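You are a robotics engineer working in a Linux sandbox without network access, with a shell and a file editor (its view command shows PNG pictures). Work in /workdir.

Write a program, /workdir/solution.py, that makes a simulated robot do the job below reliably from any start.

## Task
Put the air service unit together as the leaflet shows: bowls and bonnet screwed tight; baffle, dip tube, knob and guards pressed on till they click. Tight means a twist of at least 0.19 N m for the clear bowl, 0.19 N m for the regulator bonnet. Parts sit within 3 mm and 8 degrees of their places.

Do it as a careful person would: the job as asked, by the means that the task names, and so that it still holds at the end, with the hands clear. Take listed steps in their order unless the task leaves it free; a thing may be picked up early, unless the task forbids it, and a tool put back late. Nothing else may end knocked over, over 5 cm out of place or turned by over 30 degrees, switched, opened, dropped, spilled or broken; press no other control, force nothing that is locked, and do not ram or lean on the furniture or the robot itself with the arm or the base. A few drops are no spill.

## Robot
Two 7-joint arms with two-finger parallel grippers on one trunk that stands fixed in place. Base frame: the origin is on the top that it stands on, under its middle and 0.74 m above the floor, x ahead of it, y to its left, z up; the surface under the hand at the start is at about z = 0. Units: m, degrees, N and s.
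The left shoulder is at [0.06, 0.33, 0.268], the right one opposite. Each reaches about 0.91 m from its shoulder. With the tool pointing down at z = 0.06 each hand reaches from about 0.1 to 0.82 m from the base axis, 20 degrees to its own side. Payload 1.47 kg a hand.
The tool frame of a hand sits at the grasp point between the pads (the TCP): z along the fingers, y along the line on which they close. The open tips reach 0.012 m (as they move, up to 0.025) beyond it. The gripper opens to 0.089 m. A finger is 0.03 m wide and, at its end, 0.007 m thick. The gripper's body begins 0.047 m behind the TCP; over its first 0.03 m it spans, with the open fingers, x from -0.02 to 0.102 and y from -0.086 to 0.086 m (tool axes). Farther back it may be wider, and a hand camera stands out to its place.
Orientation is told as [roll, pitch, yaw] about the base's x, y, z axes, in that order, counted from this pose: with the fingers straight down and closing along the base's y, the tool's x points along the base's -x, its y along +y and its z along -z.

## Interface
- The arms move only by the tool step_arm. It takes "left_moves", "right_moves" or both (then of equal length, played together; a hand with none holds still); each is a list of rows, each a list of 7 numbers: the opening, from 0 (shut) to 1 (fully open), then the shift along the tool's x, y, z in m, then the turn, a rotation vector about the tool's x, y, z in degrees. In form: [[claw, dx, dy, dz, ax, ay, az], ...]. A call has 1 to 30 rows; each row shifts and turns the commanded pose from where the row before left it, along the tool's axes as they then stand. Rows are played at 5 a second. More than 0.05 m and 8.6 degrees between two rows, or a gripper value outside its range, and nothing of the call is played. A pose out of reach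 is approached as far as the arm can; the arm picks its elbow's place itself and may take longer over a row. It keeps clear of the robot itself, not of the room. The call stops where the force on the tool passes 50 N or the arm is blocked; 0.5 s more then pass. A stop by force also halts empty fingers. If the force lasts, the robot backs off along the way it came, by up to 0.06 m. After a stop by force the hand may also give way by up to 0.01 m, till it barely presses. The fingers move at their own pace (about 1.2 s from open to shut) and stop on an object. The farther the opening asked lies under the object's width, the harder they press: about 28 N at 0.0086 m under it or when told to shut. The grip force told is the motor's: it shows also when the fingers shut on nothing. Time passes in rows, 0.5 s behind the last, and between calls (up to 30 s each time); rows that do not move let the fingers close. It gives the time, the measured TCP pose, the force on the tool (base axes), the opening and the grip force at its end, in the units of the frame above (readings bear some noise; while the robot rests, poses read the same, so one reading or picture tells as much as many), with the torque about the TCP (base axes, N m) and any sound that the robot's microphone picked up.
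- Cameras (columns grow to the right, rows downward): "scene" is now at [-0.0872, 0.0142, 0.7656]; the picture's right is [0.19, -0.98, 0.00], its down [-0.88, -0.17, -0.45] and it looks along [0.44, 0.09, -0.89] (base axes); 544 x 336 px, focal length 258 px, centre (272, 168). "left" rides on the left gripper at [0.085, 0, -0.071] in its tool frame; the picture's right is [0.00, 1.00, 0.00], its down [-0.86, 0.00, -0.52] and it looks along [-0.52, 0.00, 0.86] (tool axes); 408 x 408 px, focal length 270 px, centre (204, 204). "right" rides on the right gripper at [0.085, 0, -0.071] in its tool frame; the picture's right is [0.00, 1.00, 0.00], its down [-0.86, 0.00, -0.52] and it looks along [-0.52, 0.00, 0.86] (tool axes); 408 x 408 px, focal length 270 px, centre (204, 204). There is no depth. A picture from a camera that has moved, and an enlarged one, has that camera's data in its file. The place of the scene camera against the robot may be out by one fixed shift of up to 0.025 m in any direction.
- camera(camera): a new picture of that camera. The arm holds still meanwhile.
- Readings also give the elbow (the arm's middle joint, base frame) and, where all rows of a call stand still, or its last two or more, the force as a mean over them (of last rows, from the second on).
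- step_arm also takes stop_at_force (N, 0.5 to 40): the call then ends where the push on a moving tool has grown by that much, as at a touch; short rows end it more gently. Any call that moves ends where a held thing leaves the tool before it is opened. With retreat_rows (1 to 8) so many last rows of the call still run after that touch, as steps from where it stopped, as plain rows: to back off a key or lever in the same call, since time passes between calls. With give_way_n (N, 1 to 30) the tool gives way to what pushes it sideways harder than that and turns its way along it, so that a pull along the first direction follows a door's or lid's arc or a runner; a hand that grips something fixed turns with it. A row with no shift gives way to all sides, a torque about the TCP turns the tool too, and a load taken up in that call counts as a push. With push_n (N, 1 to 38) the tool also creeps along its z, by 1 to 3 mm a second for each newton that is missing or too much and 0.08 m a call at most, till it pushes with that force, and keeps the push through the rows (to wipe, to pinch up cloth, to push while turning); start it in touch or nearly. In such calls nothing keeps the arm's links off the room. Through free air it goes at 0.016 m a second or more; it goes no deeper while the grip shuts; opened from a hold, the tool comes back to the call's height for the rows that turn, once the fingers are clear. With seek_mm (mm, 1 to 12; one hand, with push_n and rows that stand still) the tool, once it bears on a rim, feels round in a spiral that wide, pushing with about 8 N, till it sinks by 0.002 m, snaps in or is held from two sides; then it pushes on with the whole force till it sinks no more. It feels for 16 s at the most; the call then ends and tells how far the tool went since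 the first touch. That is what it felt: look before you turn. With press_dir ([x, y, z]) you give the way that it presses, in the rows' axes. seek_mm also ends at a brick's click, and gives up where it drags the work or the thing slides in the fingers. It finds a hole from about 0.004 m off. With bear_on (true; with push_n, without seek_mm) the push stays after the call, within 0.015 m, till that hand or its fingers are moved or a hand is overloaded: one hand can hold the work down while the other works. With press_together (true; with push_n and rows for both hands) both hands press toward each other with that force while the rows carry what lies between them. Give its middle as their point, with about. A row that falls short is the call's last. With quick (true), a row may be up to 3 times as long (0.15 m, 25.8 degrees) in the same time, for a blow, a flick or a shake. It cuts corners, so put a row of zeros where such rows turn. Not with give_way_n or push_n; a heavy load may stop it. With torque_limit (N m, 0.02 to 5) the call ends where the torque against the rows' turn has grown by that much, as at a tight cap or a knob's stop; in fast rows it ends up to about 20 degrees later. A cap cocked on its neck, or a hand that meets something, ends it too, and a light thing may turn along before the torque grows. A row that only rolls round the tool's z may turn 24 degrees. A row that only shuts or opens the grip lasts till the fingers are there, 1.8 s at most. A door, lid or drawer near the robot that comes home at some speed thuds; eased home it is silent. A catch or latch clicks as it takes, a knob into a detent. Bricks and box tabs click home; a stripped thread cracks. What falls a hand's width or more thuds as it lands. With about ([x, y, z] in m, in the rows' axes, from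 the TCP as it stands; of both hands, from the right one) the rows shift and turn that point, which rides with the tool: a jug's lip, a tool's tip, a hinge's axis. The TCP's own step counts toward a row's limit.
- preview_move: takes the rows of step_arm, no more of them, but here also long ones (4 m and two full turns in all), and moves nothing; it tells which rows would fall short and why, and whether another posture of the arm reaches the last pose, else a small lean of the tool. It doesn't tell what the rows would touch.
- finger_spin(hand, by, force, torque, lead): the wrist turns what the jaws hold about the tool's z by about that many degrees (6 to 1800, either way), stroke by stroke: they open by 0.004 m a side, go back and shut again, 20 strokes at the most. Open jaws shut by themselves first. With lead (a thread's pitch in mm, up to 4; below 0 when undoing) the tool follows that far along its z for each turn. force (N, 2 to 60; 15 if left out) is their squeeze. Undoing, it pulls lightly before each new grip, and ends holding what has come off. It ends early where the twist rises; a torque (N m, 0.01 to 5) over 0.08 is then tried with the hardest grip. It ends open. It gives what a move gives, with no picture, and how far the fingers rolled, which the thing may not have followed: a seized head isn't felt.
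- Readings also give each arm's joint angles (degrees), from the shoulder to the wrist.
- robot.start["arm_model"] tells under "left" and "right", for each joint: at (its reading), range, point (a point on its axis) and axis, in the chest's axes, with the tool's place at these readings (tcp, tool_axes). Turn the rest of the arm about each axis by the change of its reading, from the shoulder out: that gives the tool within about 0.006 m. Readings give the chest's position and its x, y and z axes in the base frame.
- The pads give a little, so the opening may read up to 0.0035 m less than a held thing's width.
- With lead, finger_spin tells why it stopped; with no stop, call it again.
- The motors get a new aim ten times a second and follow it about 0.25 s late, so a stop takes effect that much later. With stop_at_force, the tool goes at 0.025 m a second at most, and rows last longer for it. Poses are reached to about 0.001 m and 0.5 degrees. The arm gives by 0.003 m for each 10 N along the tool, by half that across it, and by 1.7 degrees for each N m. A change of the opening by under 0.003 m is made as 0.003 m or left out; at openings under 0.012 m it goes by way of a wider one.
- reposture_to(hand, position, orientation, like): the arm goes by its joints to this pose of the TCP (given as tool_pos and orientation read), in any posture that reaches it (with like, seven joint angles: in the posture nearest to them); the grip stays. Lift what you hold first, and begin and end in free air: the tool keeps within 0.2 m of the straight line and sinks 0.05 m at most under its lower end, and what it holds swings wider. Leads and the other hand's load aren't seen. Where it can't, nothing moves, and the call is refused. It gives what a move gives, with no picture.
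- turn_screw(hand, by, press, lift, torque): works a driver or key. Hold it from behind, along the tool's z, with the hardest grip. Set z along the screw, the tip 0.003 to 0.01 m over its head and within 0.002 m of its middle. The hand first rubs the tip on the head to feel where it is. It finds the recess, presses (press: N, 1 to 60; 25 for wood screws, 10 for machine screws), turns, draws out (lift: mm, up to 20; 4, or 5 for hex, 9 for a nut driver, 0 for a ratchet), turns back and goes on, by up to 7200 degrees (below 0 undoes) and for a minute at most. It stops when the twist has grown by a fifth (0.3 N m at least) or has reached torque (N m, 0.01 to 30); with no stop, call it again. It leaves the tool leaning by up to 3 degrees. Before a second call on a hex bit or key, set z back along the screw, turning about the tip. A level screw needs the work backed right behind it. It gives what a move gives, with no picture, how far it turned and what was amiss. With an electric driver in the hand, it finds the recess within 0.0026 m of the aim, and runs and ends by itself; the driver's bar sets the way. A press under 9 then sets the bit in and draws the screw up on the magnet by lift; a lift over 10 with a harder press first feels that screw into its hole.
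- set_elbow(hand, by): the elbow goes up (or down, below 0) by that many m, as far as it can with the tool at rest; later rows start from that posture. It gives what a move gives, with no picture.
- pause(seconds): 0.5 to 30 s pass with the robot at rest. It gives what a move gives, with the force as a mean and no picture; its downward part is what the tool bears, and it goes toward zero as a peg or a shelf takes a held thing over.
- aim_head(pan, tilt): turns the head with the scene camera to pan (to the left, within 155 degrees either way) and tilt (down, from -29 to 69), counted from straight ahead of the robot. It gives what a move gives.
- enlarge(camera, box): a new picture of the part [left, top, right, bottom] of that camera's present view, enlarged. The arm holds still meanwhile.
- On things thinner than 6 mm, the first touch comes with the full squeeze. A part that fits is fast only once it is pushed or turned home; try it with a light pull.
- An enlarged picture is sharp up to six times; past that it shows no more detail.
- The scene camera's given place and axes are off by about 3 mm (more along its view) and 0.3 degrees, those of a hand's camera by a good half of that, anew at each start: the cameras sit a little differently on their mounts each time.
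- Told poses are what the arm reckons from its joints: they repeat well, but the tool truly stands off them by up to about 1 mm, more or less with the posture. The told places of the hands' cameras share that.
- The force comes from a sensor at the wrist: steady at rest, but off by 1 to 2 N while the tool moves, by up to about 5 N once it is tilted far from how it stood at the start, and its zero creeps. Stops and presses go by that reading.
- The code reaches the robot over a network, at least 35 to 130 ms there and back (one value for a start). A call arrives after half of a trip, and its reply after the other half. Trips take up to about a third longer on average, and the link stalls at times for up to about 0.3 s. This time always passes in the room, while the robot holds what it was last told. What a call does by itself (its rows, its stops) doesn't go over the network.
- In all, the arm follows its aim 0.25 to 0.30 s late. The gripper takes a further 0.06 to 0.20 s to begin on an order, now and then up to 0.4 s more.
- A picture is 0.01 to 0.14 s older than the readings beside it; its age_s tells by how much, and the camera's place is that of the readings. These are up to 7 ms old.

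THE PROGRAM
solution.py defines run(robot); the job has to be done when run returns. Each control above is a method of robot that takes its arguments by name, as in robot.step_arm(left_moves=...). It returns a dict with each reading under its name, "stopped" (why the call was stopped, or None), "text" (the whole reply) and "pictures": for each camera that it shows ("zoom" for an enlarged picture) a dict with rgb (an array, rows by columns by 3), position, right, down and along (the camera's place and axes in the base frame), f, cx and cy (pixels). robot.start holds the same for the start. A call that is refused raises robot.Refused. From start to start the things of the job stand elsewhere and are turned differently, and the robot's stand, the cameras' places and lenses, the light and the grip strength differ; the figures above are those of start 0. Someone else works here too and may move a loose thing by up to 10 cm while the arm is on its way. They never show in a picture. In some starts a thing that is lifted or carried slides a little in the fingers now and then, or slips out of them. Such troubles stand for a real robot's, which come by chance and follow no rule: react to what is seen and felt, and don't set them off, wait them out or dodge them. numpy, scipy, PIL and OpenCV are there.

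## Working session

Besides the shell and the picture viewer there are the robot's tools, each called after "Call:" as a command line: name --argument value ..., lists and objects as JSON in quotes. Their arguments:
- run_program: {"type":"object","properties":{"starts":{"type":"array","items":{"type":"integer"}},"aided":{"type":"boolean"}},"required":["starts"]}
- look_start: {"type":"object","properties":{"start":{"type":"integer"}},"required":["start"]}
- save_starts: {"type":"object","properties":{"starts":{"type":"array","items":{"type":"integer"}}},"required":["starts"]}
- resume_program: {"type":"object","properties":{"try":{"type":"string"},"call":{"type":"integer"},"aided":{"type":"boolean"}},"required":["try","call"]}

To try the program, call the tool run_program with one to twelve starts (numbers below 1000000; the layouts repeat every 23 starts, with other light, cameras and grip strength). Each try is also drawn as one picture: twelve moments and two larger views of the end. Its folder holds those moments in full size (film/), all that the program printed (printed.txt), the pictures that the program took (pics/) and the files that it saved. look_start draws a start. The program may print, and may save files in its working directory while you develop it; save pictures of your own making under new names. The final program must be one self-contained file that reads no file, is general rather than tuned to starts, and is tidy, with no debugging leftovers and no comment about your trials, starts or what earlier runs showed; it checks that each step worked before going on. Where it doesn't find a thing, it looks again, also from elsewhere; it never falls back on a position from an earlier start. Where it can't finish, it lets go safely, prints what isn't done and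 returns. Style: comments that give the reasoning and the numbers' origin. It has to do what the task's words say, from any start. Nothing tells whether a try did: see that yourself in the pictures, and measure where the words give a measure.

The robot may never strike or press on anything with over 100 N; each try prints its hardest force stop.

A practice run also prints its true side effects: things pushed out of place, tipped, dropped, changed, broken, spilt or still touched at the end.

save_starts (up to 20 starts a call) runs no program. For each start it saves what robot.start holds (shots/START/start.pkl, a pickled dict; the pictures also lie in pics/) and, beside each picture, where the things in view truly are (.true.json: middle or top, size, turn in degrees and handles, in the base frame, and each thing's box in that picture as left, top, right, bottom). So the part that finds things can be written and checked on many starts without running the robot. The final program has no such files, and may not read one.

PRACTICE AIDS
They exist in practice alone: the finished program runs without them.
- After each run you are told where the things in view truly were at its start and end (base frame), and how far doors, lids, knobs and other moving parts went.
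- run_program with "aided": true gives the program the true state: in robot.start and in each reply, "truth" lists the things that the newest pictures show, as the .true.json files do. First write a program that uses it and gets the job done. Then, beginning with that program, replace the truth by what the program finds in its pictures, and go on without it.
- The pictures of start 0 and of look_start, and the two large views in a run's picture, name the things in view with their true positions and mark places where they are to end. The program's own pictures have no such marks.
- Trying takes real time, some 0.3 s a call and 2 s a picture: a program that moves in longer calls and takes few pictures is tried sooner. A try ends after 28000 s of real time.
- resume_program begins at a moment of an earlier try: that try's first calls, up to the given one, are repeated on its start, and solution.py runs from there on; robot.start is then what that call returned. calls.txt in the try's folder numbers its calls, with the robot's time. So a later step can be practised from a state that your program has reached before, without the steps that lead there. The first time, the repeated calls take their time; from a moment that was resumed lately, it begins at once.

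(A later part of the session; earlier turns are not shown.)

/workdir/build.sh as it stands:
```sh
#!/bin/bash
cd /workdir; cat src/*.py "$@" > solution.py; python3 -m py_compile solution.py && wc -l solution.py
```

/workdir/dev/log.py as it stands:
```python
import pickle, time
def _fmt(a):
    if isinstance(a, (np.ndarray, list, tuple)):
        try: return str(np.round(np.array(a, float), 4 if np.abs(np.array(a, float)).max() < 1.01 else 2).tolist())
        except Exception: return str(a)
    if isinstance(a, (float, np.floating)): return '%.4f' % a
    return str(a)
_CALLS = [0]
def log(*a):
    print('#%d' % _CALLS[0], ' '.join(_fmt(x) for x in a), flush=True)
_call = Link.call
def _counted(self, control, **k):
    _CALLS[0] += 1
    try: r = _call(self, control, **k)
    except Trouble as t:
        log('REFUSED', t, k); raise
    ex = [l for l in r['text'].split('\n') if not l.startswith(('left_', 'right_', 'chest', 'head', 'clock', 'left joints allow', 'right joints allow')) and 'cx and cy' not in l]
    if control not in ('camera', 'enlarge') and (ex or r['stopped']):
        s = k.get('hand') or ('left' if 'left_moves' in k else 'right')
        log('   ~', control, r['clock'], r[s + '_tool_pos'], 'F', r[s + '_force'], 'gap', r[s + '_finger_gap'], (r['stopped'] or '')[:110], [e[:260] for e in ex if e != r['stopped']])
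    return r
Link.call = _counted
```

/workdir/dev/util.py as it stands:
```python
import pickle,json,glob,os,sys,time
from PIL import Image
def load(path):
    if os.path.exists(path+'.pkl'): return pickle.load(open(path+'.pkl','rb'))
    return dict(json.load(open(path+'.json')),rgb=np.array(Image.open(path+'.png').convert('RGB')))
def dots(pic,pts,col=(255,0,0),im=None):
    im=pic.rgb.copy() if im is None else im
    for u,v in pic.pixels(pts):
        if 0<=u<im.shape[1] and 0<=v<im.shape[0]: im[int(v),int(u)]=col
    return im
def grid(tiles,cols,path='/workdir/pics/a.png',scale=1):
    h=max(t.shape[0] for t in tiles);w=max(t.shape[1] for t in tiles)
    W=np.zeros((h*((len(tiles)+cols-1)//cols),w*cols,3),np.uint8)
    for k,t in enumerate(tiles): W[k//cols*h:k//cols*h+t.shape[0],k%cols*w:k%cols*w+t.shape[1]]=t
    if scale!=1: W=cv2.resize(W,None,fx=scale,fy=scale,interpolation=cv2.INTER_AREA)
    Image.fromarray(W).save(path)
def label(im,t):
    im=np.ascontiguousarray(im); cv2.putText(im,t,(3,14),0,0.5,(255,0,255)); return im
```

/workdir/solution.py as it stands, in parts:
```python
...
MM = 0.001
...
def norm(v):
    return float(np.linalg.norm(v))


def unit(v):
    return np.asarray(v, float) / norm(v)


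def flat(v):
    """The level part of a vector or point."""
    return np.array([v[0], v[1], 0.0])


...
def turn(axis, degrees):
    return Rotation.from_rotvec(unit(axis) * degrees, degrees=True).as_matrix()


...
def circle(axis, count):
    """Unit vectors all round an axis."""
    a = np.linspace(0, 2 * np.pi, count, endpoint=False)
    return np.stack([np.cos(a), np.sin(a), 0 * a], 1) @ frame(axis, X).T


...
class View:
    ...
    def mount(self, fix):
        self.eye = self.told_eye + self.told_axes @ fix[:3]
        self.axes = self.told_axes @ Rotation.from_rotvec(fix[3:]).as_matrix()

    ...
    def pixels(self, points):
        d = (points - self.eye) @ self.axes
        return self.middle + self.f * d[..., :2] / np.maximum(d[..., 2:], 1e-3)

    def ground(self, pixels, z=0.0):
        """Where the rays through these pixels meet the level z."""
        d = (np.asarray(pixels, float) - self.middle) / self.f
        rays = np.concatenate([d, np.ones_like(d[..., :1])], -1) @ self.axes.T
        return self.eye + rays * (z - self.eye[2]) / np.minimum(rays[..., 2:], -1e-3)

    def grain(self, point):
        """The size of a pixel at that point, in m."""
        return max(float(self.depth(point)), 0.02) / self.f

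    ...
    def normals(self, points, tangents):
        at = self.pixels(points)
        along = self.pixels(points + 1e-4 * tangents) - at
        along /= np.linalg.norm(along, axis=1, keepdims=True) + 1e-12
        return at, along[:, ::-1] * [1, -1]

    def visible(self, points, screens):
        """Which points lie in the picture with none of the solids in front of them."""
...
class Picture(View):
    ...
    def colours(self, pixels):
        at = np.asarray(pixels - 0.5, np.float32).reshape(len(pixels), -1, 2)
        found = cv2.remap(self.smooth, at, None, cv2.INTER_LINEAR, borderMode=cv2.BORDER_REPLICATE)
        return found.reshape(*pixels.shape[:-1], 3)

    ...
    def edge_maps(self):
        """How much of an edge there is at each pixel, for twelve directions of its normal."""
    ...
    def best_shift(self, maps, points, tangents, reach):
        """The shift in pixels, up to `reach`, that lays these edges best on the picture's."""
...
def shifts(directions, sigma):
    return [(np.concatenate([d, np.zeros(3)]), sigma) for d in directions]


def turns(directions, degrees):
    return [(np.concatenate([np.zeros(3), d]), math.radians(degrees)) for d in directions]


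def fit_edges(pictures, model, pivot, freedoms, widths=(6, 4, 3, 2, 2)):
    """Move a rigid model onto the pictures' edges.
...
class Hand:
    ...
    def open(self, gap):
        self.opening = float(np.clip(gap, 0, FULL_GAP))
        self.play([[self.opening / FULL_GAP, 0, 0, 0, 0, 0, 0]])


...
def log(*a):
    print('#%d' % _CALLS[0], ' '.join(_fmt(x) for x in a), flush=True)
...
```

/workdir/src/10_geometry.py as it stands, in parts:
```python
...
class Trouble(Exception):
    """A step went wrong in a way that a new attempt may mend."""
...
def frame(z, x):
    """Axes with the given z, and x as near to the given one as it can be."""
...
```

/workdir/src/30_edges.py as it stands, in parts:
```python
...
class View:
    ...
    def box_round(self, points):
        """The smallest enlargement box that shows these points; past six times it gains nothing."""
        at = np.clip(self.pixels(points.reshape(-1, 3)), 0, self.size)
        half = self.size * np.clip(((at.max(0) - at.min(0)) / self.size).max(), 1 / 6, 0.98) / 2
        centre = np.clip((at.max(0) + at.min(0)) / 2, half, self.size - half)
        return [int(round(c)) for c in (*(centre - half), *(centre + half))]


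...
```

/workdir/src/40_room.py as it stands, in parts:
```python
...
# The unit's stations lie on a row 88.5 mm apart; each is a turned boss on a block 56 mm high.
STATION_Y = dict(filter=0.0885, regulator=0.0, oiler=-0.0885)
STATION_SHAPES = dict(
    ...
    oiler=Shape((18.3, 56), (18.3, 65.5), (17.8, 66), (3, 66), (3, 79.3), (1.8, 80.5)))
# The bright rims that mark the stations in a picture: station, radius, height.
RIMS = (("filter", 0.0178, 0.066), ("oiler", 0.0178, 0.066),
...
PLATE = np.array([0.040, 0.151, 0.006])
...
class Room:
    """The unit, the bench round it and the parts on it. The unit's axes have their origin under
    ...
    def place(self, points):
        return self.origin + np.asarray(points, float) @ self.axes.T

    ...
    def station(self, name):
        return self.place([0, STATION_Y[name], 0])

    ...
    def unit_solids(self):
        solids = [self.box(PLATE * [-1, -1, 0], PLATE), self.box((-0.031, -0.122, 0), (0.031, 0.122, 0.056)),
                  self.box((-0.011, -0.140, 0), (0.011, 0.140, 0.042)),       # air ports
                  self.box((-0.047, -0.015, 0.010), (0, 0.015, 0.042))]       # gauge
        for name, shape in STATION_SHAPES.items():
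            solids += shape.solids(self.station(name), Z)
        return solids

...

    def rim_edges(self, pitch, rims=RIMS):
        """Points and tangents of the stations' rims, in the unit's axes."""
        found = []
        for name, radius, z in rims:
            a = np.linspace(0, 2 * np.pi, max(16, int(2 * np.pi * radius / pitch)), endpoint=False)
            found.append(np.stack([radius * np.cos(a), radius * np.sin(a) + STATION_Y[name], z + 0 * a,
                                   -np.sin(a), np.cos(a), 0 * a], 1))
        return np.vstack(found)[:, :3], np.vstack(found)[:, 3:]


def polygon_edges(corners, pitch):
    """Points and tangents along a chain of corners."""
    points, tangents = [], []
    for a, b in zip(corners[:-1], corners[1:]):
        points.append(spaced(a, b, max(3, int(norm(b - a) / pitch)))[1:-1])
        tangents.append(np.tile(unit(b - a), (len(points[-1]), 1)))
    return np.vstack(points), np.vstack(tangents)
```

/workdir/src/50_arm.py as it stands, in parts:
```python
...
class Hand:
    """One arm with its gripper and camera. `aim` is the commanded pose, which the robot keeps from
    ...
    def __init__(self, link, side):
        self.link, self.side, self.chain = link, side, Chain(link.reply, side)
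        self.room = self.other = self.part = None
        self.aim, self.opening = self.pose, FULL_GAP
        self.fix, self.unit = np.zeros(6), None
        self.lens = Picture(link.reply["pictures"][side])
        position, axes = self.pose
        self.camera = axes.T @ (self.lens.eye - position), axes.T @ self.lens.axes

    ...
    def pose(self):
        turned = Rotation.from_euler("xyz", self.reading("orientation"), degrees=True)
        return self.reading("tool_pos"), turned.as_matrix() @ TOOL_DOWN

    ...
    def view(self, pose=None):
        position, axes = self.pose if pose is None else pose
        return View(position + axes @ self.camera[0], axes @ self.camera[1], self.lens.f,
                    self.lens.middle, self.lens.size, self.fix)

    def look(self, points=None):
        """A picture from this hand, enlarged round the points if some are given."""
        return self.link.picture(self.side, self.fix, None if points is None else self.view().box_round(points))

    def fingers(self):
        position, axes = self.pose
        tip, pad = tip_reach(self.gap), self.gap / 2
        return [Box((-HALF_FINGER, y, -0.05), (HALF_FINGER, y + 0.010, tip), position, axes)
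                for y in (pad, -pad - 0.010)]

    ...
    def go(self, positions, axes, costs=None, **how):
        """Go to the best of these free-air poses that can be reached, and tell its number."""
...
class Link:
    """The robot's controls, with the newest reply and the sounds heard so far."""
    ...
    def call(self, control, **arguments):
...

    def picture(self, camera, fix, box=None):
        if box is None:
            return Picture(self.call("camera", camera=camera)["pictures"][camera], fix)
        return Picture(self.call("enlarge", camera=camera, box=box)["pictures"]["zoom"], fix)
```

View /workdir/pics/a.png

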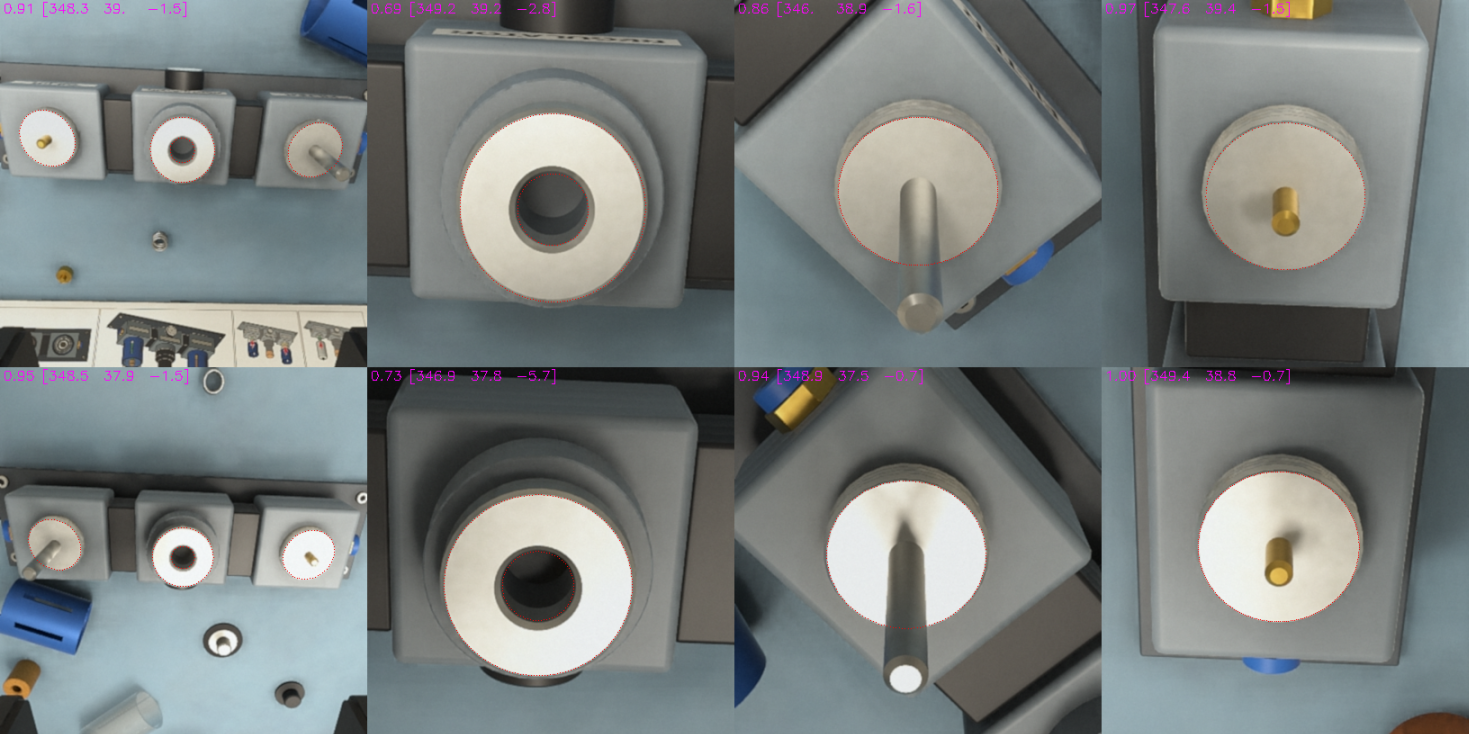

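```bash
cd /workdir && cat > src/60_setup.py <<'EOF'
# ---------------------------------------------------------------- finding the unit

def guess_unit(picture):
    """Lay the picture flat on the level of the unit's top and match that top (three pale blocks
    with bright bosses, dark joints between them). Returns the match, the origin and the axes."""
    pitch = 0.002
    points = np.stack(np.broadcast_arrays(np.arange(0.05, 0.75, pitch)[:, None], np.arange(-0.6, 0.6, pitch), BLOCK_TOP), -1)
    grey = np.log(picture.colours(picture.pixels(points)).mean(2) + 20)
    offsets = np.stack(np.broadcast_arrays(np.arange(-45, 46)[:, None], np.arange(-70, 71), 0), -1) * pitch
    matches = []
    for yaw in range(-32, 33, 4):
        x, y, _ = np.abs(offsets @ turn(Z, yaw)).transpose(2, 0, 1)
        pattern = np.where((y > 0.034) & (y < 0.055), -1.5, 0.0)
        pattern[np.hypot(x, np.minimum(y, np.abs(y - STATION_Y["filter"]))) < 0.015] = 0.3
        mask = ((x < 0.024) & (y < 0.118)).astype(np.float32)
        match = cv2.matchTemplate(grey, pattern.astype(np.float32), cv2.TM_CCOEFF_NORMED, mask=mask)
        match[~np.isfinite(match) | (match > 1)] = 0
        row, column = np.unravel_index(match.argmax(), match.shape)
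        matches.append((match[row, column], flat(points[row + 45, column + 70]), turn(Z, yaw)))
    return max(matches, key=lambda match: match[0])


def fit_unit(room, picture, reach):
    """Where the picture puts the unit, within `reach` of the room's idea: origin, axes, share of edges."""
    top = room.rim_centre("regulator")
    pitch = 3 * picture.grain(top)
    plate = polygon_edges(room.place(PLATE * [[1, 1, 1], [1, -1, 1], [-1, -1, 1], [-1, 1, 1], [1, 1, 1]]), 2 * pitch)
    edges = np.vstack([np.hstack(plate)[picture.visible(plate[0], room.unit_solids()[1:])]]
                      + [np.hstack(room.rim_edges(name, pitch)) for name in STATION_Y])
    edges = edges[picture.visible(edges[:, :3], [])]
    maps, tries = picture.edge_maps(), []
    for yaw in (-3, -1.5, 0, 1.5, 3):
        turned = turn(Z, yaw)
        arms, tangents = (edges[:, :3] - top) @ turned.T, edges[:, 3:] @ turned.T
        shift, merit = picture.best_shift(maps, top + arms, tangents, int(reach / picture.grain(top)))
        tries.append((merit, picture.ground(picture.pixels(top) + shift, top[2]), turned, arms, tangents))
    _, found, turned, arms, tangents = max(tries, key=lambda t: t[0])
    freedoms = shifts([X, Y], 0.005) + shifts([unit(top - picture.eye)], 0.01) + turns([Z], 2)
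    shift, rotation, share = fit_edges([picture], lambda _, s, r: (found + s + arms @ r.T, tangents @ r.T),
                                       found, freedoms, widths=(8, 6, 4, 3, 2, 2))
    return found + shift + room.origin - top, rotation @ turned @ room.axes, share


def sight_station(room, name, picture):
    """The pixel at which the middle of a station's rim shows, or None."""
    centre = room.rim_centre(name)
    points, tangents = room.rim_edges(name, 3 * picture.grain(centre))
    shift, _ = picture.best_shift(picture.edge_maps(), points, tangents, int(0.008 / picture.grain(centre)))
    start = picture.ground(picture.pixels(centre) + shift, centre[2]) - centre
    shift, _, share = fit_edges([picture], lambda _, s, r: (points + start + s, tangents), centre,
                                shifts([X, Y, Z], 0.005), widths=(8, 6, 4, 3, 2))
    return picture.pixels(centre + start + shift) if share > 0.5 else None


def adjust_camera(room, sightings):
    """Find together a hand camera's mounting error and the unit's place, from sightings of the
    stations. The priors are the told accuracy (2 mm, 0.2 degrees) and a table at z = 0."""
    sigma = np.array([0.002] * 3 + [math.radians(0.2)] * 3 + [0.03, 0.03, 0.0007, 3])
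    origin, axes = flat(room.origin), room.axes

    def misses(state):
        fix, shift, (yaw,) = np.split(state * sigma, [6, 9])
        room.origin, room.axes = origin + shift, turn(Z, yaw) @ axes
        found = []
        for name, picture, pixel in sightings:
            picture.mount(fix)
            centre = room.rim_centre(name)
            found += list((picture.pixels(centre) - pixel) * picture.grain(centre) / (0.25 * MM))
        return np.concatenate([found, state])

    state = least_squares(misses, np.zeros(10)).x
    return (state * sigma)[:6], np.abs(misses(state)[:-10]).max() * 0.25 * MM


EOF
python3 - <<'EOF'
def sub(path, old, new):
    s=open(path).read(); assert s.count(old)==1,(path,old,s.count(old)); open(path,'w').write(s.replace(old,new))
s=open('src/40_room.py').read()
a=s.index('    def rim_edges'); b=s.index('def polygon_edges')
s=s[:a]+'''    def rim_centre(self, name):
        return self.station(name) + RIMS[name][0] * Z

    def rim_edges(self, name, pitch):
        """Points and tangents of a station's bright rims."""
        spokes = np.vstack([radius * circle(Z, max(16, int(2 * np.pi * radius / pitch))) for radius in RIMS[name][1]])
        return self.rim_centre(name) + spokes, np.cross(Z, spokes) / np.linalg.norm(spokes, axis=1, keepdims=True)


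'''+s[b:]
a=s.index('# The bright rims'); b=s.index('PLATE =')
s=s[:a]+'''# The bright faces that mark the stations in a picture: their height and the radii of their rims.
RIMS = dict(filter=(0.066, [0.0178]), oiler=(0.066, [0.0178]), regulator=(0.082, [0.0199, 0.0092]))
BLOCK_TOP = 0.056
'''+s[b:]
open('src/40_room.py','w').write(s)
EOF
cat > /tmp/t.py <<'EOF'
exec(open('/workdir/solution.py').read()); exec(open('/workdir/dev/util.py').read())
for run,o in (('3',(0.3484,0.0387)),('1',(0.349,-0.061)),('2',(0.349,-0.011)),('11',(0.2986,0.091))):
  fs=sorted(glob.glob('runs/010_start%s/pics/*zoom.json'%run))[1:]
  for fs in (fs[:8],fs[8:16]):
    room=Room(np.array([*o,0]),np.eye(3))
    S=[]
    for k,n in zip((1,2,3,5,6,7),['regulator','filter','oiler']*2):
        p=Picture(load(fs[k][:-5])); px=sight_station(room,n,p)
        if px is not None: S.append((n,p,px))
    fix,err=adjust_camera(room,S)
    rad=[]
    for n,p,px in S:
        c=p.ground(px,room.rim_centre(n)[2])
        for r in RIMS[n][1]:
            sp=circle(Z,60); at,nn=p.normals(c+r*sp,np.cross(Z,sp)); off,con=p.edges(at,nn,4)
            q=p.ground(at+off[:,None]*nn,c[2]); rad.append(np.median(np.linalg.norm(q-c,axis=1))*1000)
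    print(run,len(S),np.round(fix[:3]*1000,2),np.round(np.degrees(fix[3:]),2),round(err*1000,2),np.round(room.origin*1000,2),np.round(room.axes[1,0]*57.3,2),np.round(rad,2))
EOF
./build.sh; python3 /tmp/t.py
```

```text
905 solution.py
3 6 [-0.93  0.08 -0.02] [-0.04  0.04  0.09] 0.54 [ 3.484e+02  3.847e+01 -2.000e-02] -0.02 [19.62  9.22 17.68 17.66 19.65  9.21 17.75 17.73]
3 6 [-0.28  0.64 -0.54] [ 0.08 -0.07 -0.04] 0.48 [ 3.4827e+02  3.8430e+01 -7.0000e-02] -0.0 [19.83  9.29 17.7  17.72 19.72  9.24 17.81 17.76]
1 6 [0.43 0.39 0.56] [-0.01 -0.01 -0.06] 0.45 [ 3.4877e+02 -6.1440e+01  1.0000e-02] 0.04 [19.52  9.15 17.55 17.55 19.48  9.12 17.5  17.51]
1 6 [0.67 0.5  0.28] [ 0.02 -0.05 -0.03] 0.62 [ 3.4875e+02 -6.1380e+01  3.0000e-02] 0.13 [19.72  9.2  17.56 17.55 19.5   9.12 17.54 17.54]
2 6 [-0.58  1.58  0.67] [-0.07  0.05  0.02] 0.62 [ 3.4849e+02 -1.1490e+01 -1.0000e-02] -0.01 [19.83  9.28 17.71 17.7  19.63  9.26 17.7  17.7 ]
2 6 [-0.32  1.68  0.32] [-0.05  0.   -0.  ] 0.52 [ 3.485e+02 -1.141e+01 -6.000e-02] -0.0 [19.93  9.27 17.74 17.73 19.69  9.28 17.75 17.72]
11 6 [ 0.96  1.28 -1.46] [ 0.06  0.01 -0.02] 0.84 [ 2.9859e+02  9.0460e+01 -1.8000e-01] 0.05 [19.86  9.2  17.63 17.73 19.54  9.19 17.64 17.55]
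11 6 [0.8  0.98 0.19] [0.04 0.05 0.02] 0.6 [ 2.9858e+02  9.0340e+01 -8.0000e-02] 0.0 [19.7   9.15 17.48 17.59 19.42  9.14 17.49 17.41]
```

```bash
cd /workdir && cat > src/65_bench.py <<'EOF'
class Bench:
    """The robot at its bench: finds the unit, sets the cameras right and parks the hands."""

    def __init__(self, robot):
        self.link = Link(robot)
        self.hands = left, right = Hand(self.link, "left"), Hand(self.link, "right")
        left.other, right.other = right, left
        self.room = None

    def find_unit(self):
        picture = Picture(self.link.reply["pictures"]["scene"])
        for pan, tilt in ((None, None), (0, 60), (25, 55), (-25, 55)):
            if pan is not None:
                self.link.call("aim_head", pan=pan, tilt=tilt)
                picture = self.link.picture("scene")
            match, origin, axes = guess_unit(picture)
            room = Room(origin, axes)
            box = picture.box_round(room.box((-0.06, -0.175, 0), (0.06, 0.175, 0.08)).points())
            origin, room.axes, share = fit_unit(room, self.link.picture("scene", box=box), 0.02)
            log("unit", match, origin, axes[0], share)
            if match > 0.5 and share > 0.45:
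                room.origin = flat(origin)   # a height found here is the head camera's own error
                self.room = self.hands[0].room = self.hands[1].room = room
                return
        raise Trouble("the unit is not to be seen")

    def park(self, hand):
        """Hold the hand high at its own end of the bench, looking down on it."""
        side = -hand.chain.mirror
        y = np.clip(self.room.origin[1] + side * 0.36, -0.5, 0.5)
        spots = [(x, y - side * inward, 0.40) for inward in (0, 0.05, 0.1) for x in (0.36, 0.44)]
        if min(norm(hand.pose[0] - spot) for spot in spots) > 0.01:
            hand.go(np.array(spots), [frame(-Z, X)] * len(spots), costs=0.15 * np.arange(len(spots)))

    def calibrate(self, hand):
        """Sight the stations from all sides and from several heights. The sides are counted from
        the arm's bearing, which keeps the last joint off its ends."""
        room, bearing = self.room, unit(flat(self.room.origin - hand.chain.points[0]))
        self.park(hand.other)
        for _ in range(2):
            sightings = []
            for above, yaw, height in (("regulator", 135, 0.25), ("filter", 90, 0.18), ("oiler", 45, 0.15),
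                                       ("regulator", -45, 0.16), ("filter", -90, 0.22), ("oiler", -135, 0.18)):
                facings = [frame(-Z, turn(Z, yaw * hand.chain.mirror + off) @ bearing) for off in (0, 25, -25)]
                hand.go([room.station(above) + height * Z] * 3, facings, costs=(0, 0.5, 0.5), swings=(0, -25, 25))
                if not sightings:
                    origin, room.axes, _ = fit_unit(room, hand.look(room.unit_solids()[0].points()), 0.035)
                    room.origin = flat(origin)
                for name in STATION_Y:
                    round_rim = room.rim_centre(name) + 0.028 * circle(Z, 12)
                    if hand.view().visible(round_rim, hand.fingers()).all():
                        picture = hand.look(round_rim)
                        sightings.append((name, picture, sight_station(room, name, picture)))
            sightings = [sighting for sighting in sightings if sighting[2] is not None]
            if len(sightings) >= 6:
                hand.fix, worst = adjust_camera(room, sightings)
                log("calibrate", hand.side, len(sightings), hand.fix[:3] * 1000, np.degrees(hand.fix[3:]), room.origin * 1000, room.axes[0], worst * 1000)
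                if worst < 2 * MM:
                    hand.stations = {name: room.station(name) for name in STATION_Y}
                    return
        raise Trouble(f"the {hand.side} camera can't make out the unit")


EOF
sed -i 's/self.fix, self.unit = np.zeros(6), None/self.fix, self.stations = np.zeros(6), None/; s/def picture(self, camera, fix, box=None):/def picture(self, camera, fix=np.zeros(6), box=None):/' src/50_arm.py
sed -i 's/regulator=(0.082, \[0.0199, 0.0092\])/regulator=(0.082, [0.01975, 0.00925])/; s/\[0.0178\]/[0.0177]/g' src/40_room.py
./build.sh dev/log.py dev/e6.py
```

```text
1014 solution.py
```

Call:
run_program --starts '[1]' --aided true

```text
start 1: the program ran to its end; ended at 50 s after 68 calls; force stops 0; side effects: none; picture: runs/011_start1/film.png
truly, at the start (base frame, m): swirl ring middle [0.444, 0.126, 0.005], turned 136.0 degrees; filter element middle [0.231, 0.245, 0.017], turned -8.0 degrees; poppet spring middle [0.49, -0.34, 0.008], turned -66.0 degrees; brass poppet middle [0.368, -0.414, 0.009], turned 42.0 degrees; regulator diaphragm middle [0.261, 0.074, 0.01], turned 53.0 degrees; main spring middle [0.11, -0.014, 0.018], turned -66.0 degrees; spring button middle [0.423, -0.122, 0.006], turned -125.0 degrees; filter baffle middle [0.386, 0.337, 0.009], turned 111.0 degrees; clear bowl middle [0.419, 0.024, 0.022], turned 75.0 degrees; bowl guard middle [0.472, 0.22, 0.026], turned -63.0 degrees; clear bowl middle [0.234, -0.068, 0.022], turned -67.0 degrees; bowl guard middle [0.237, 0.17, 0.026], turned -128.0 degrees; regulator knob middle [0.431, -0.25, 0.011], turned -159.0 degrees; dip tube middle [0.427, -0.344, 0.009], turned -119.0 degrees; leaflet middle [0.627, -0.06, 0.133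], turned -90.0 degrees
truly, at the end (base frame, m): swirl ring middle [0.444, 0.126, 0.005], turned 136.0 degrees; filter element middle [0.231, 0.245, 0.017], turned -8.0 degrees; poppet spring middle [0.49, -0.34, 0.008], turned -66.0 degrees; brass poppet middle [0.368, -0.414, 0.009], turned 42.0 degrees; regulator diaphragm middle [0.261, 0.074, 0.01], turned 53.0 degrees; main spring middle [0.11, -0.014, 0.018], turned -66.0 degrees; spring button middle [0.423, -0.122, 0.006], turned -125.0 degrees; filter baffle middle [0.386, 0.337, 0.009], turned 111.0 degrees; clear bowl middle [0.419, 0.024, 0.022], turned 75.0 degrees; bowl guard middle [0.472, 0.22, 0.026], turned -63.0 degrees; clear bowl middle [0.234, -0.068, 0.022], turned -67.0 degrees; bowl guard middle [0.237, 0.17, 0.026], turned -128.0 degrees; regulator bonnet middle [0.159, -0.473, 0.021], turned 174.0 degrees; regulator knob middle [0.431, -0.25, 0.011], turned -159.0 degrees; dip tube middle [0.427, -0.344, 0.009], turned -119.0 degrees
#1 unit 0.8511 [0.3545, -0.0801, -0.0094] [1.0, 0.0, 0.0] 0.9901
#24 calibrate right 14 [0.78, 0.04, -1.98] [-0.1678, -0.0787, -0.1276] [348.73, -61.48, -0.21] [1.0, -0.0008, 0.0] 0.5193
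#47 calibrate left 15 [0.5138, -0.8052, -0.6659] [0.1268, -0.0138, -0.0126] [346.91, -60.23, 0.01] [1.0, -0.0023, 0.0] 0.4462
#68 time 63.1182 49.7000
```

```bash
cd /workdir && cat > /tmp/t.py <<'EOF'
exec(open('/workdir/solution.py').read()); exec(open('/workdir/dev/util.py').read())
tiles=[];wide=[]
for f in ['runs/011_start1','runs/010_start16','runs/010_start7']:
    s=pickle.load(open(f+'/survey.pkl','rb'))
    for e in s['pics']:
        if e['tag']=='wide': wide.append(e['told']['rgb'])
        else: tiles.append(label(cv2.resize(e['told']['rgb'],(180,180),interpolation=cv2.INTER_AREA),e['tag']['name'].split()[-1]+' %d'%e['tag']['yaw']))
print(len(tiles))
grid(tiles,9); grid(wide[:4],4,'/workdir/pics/b.png',scale=0.8)
EOF
python3 /tmp/t.py
```

```text
44
```

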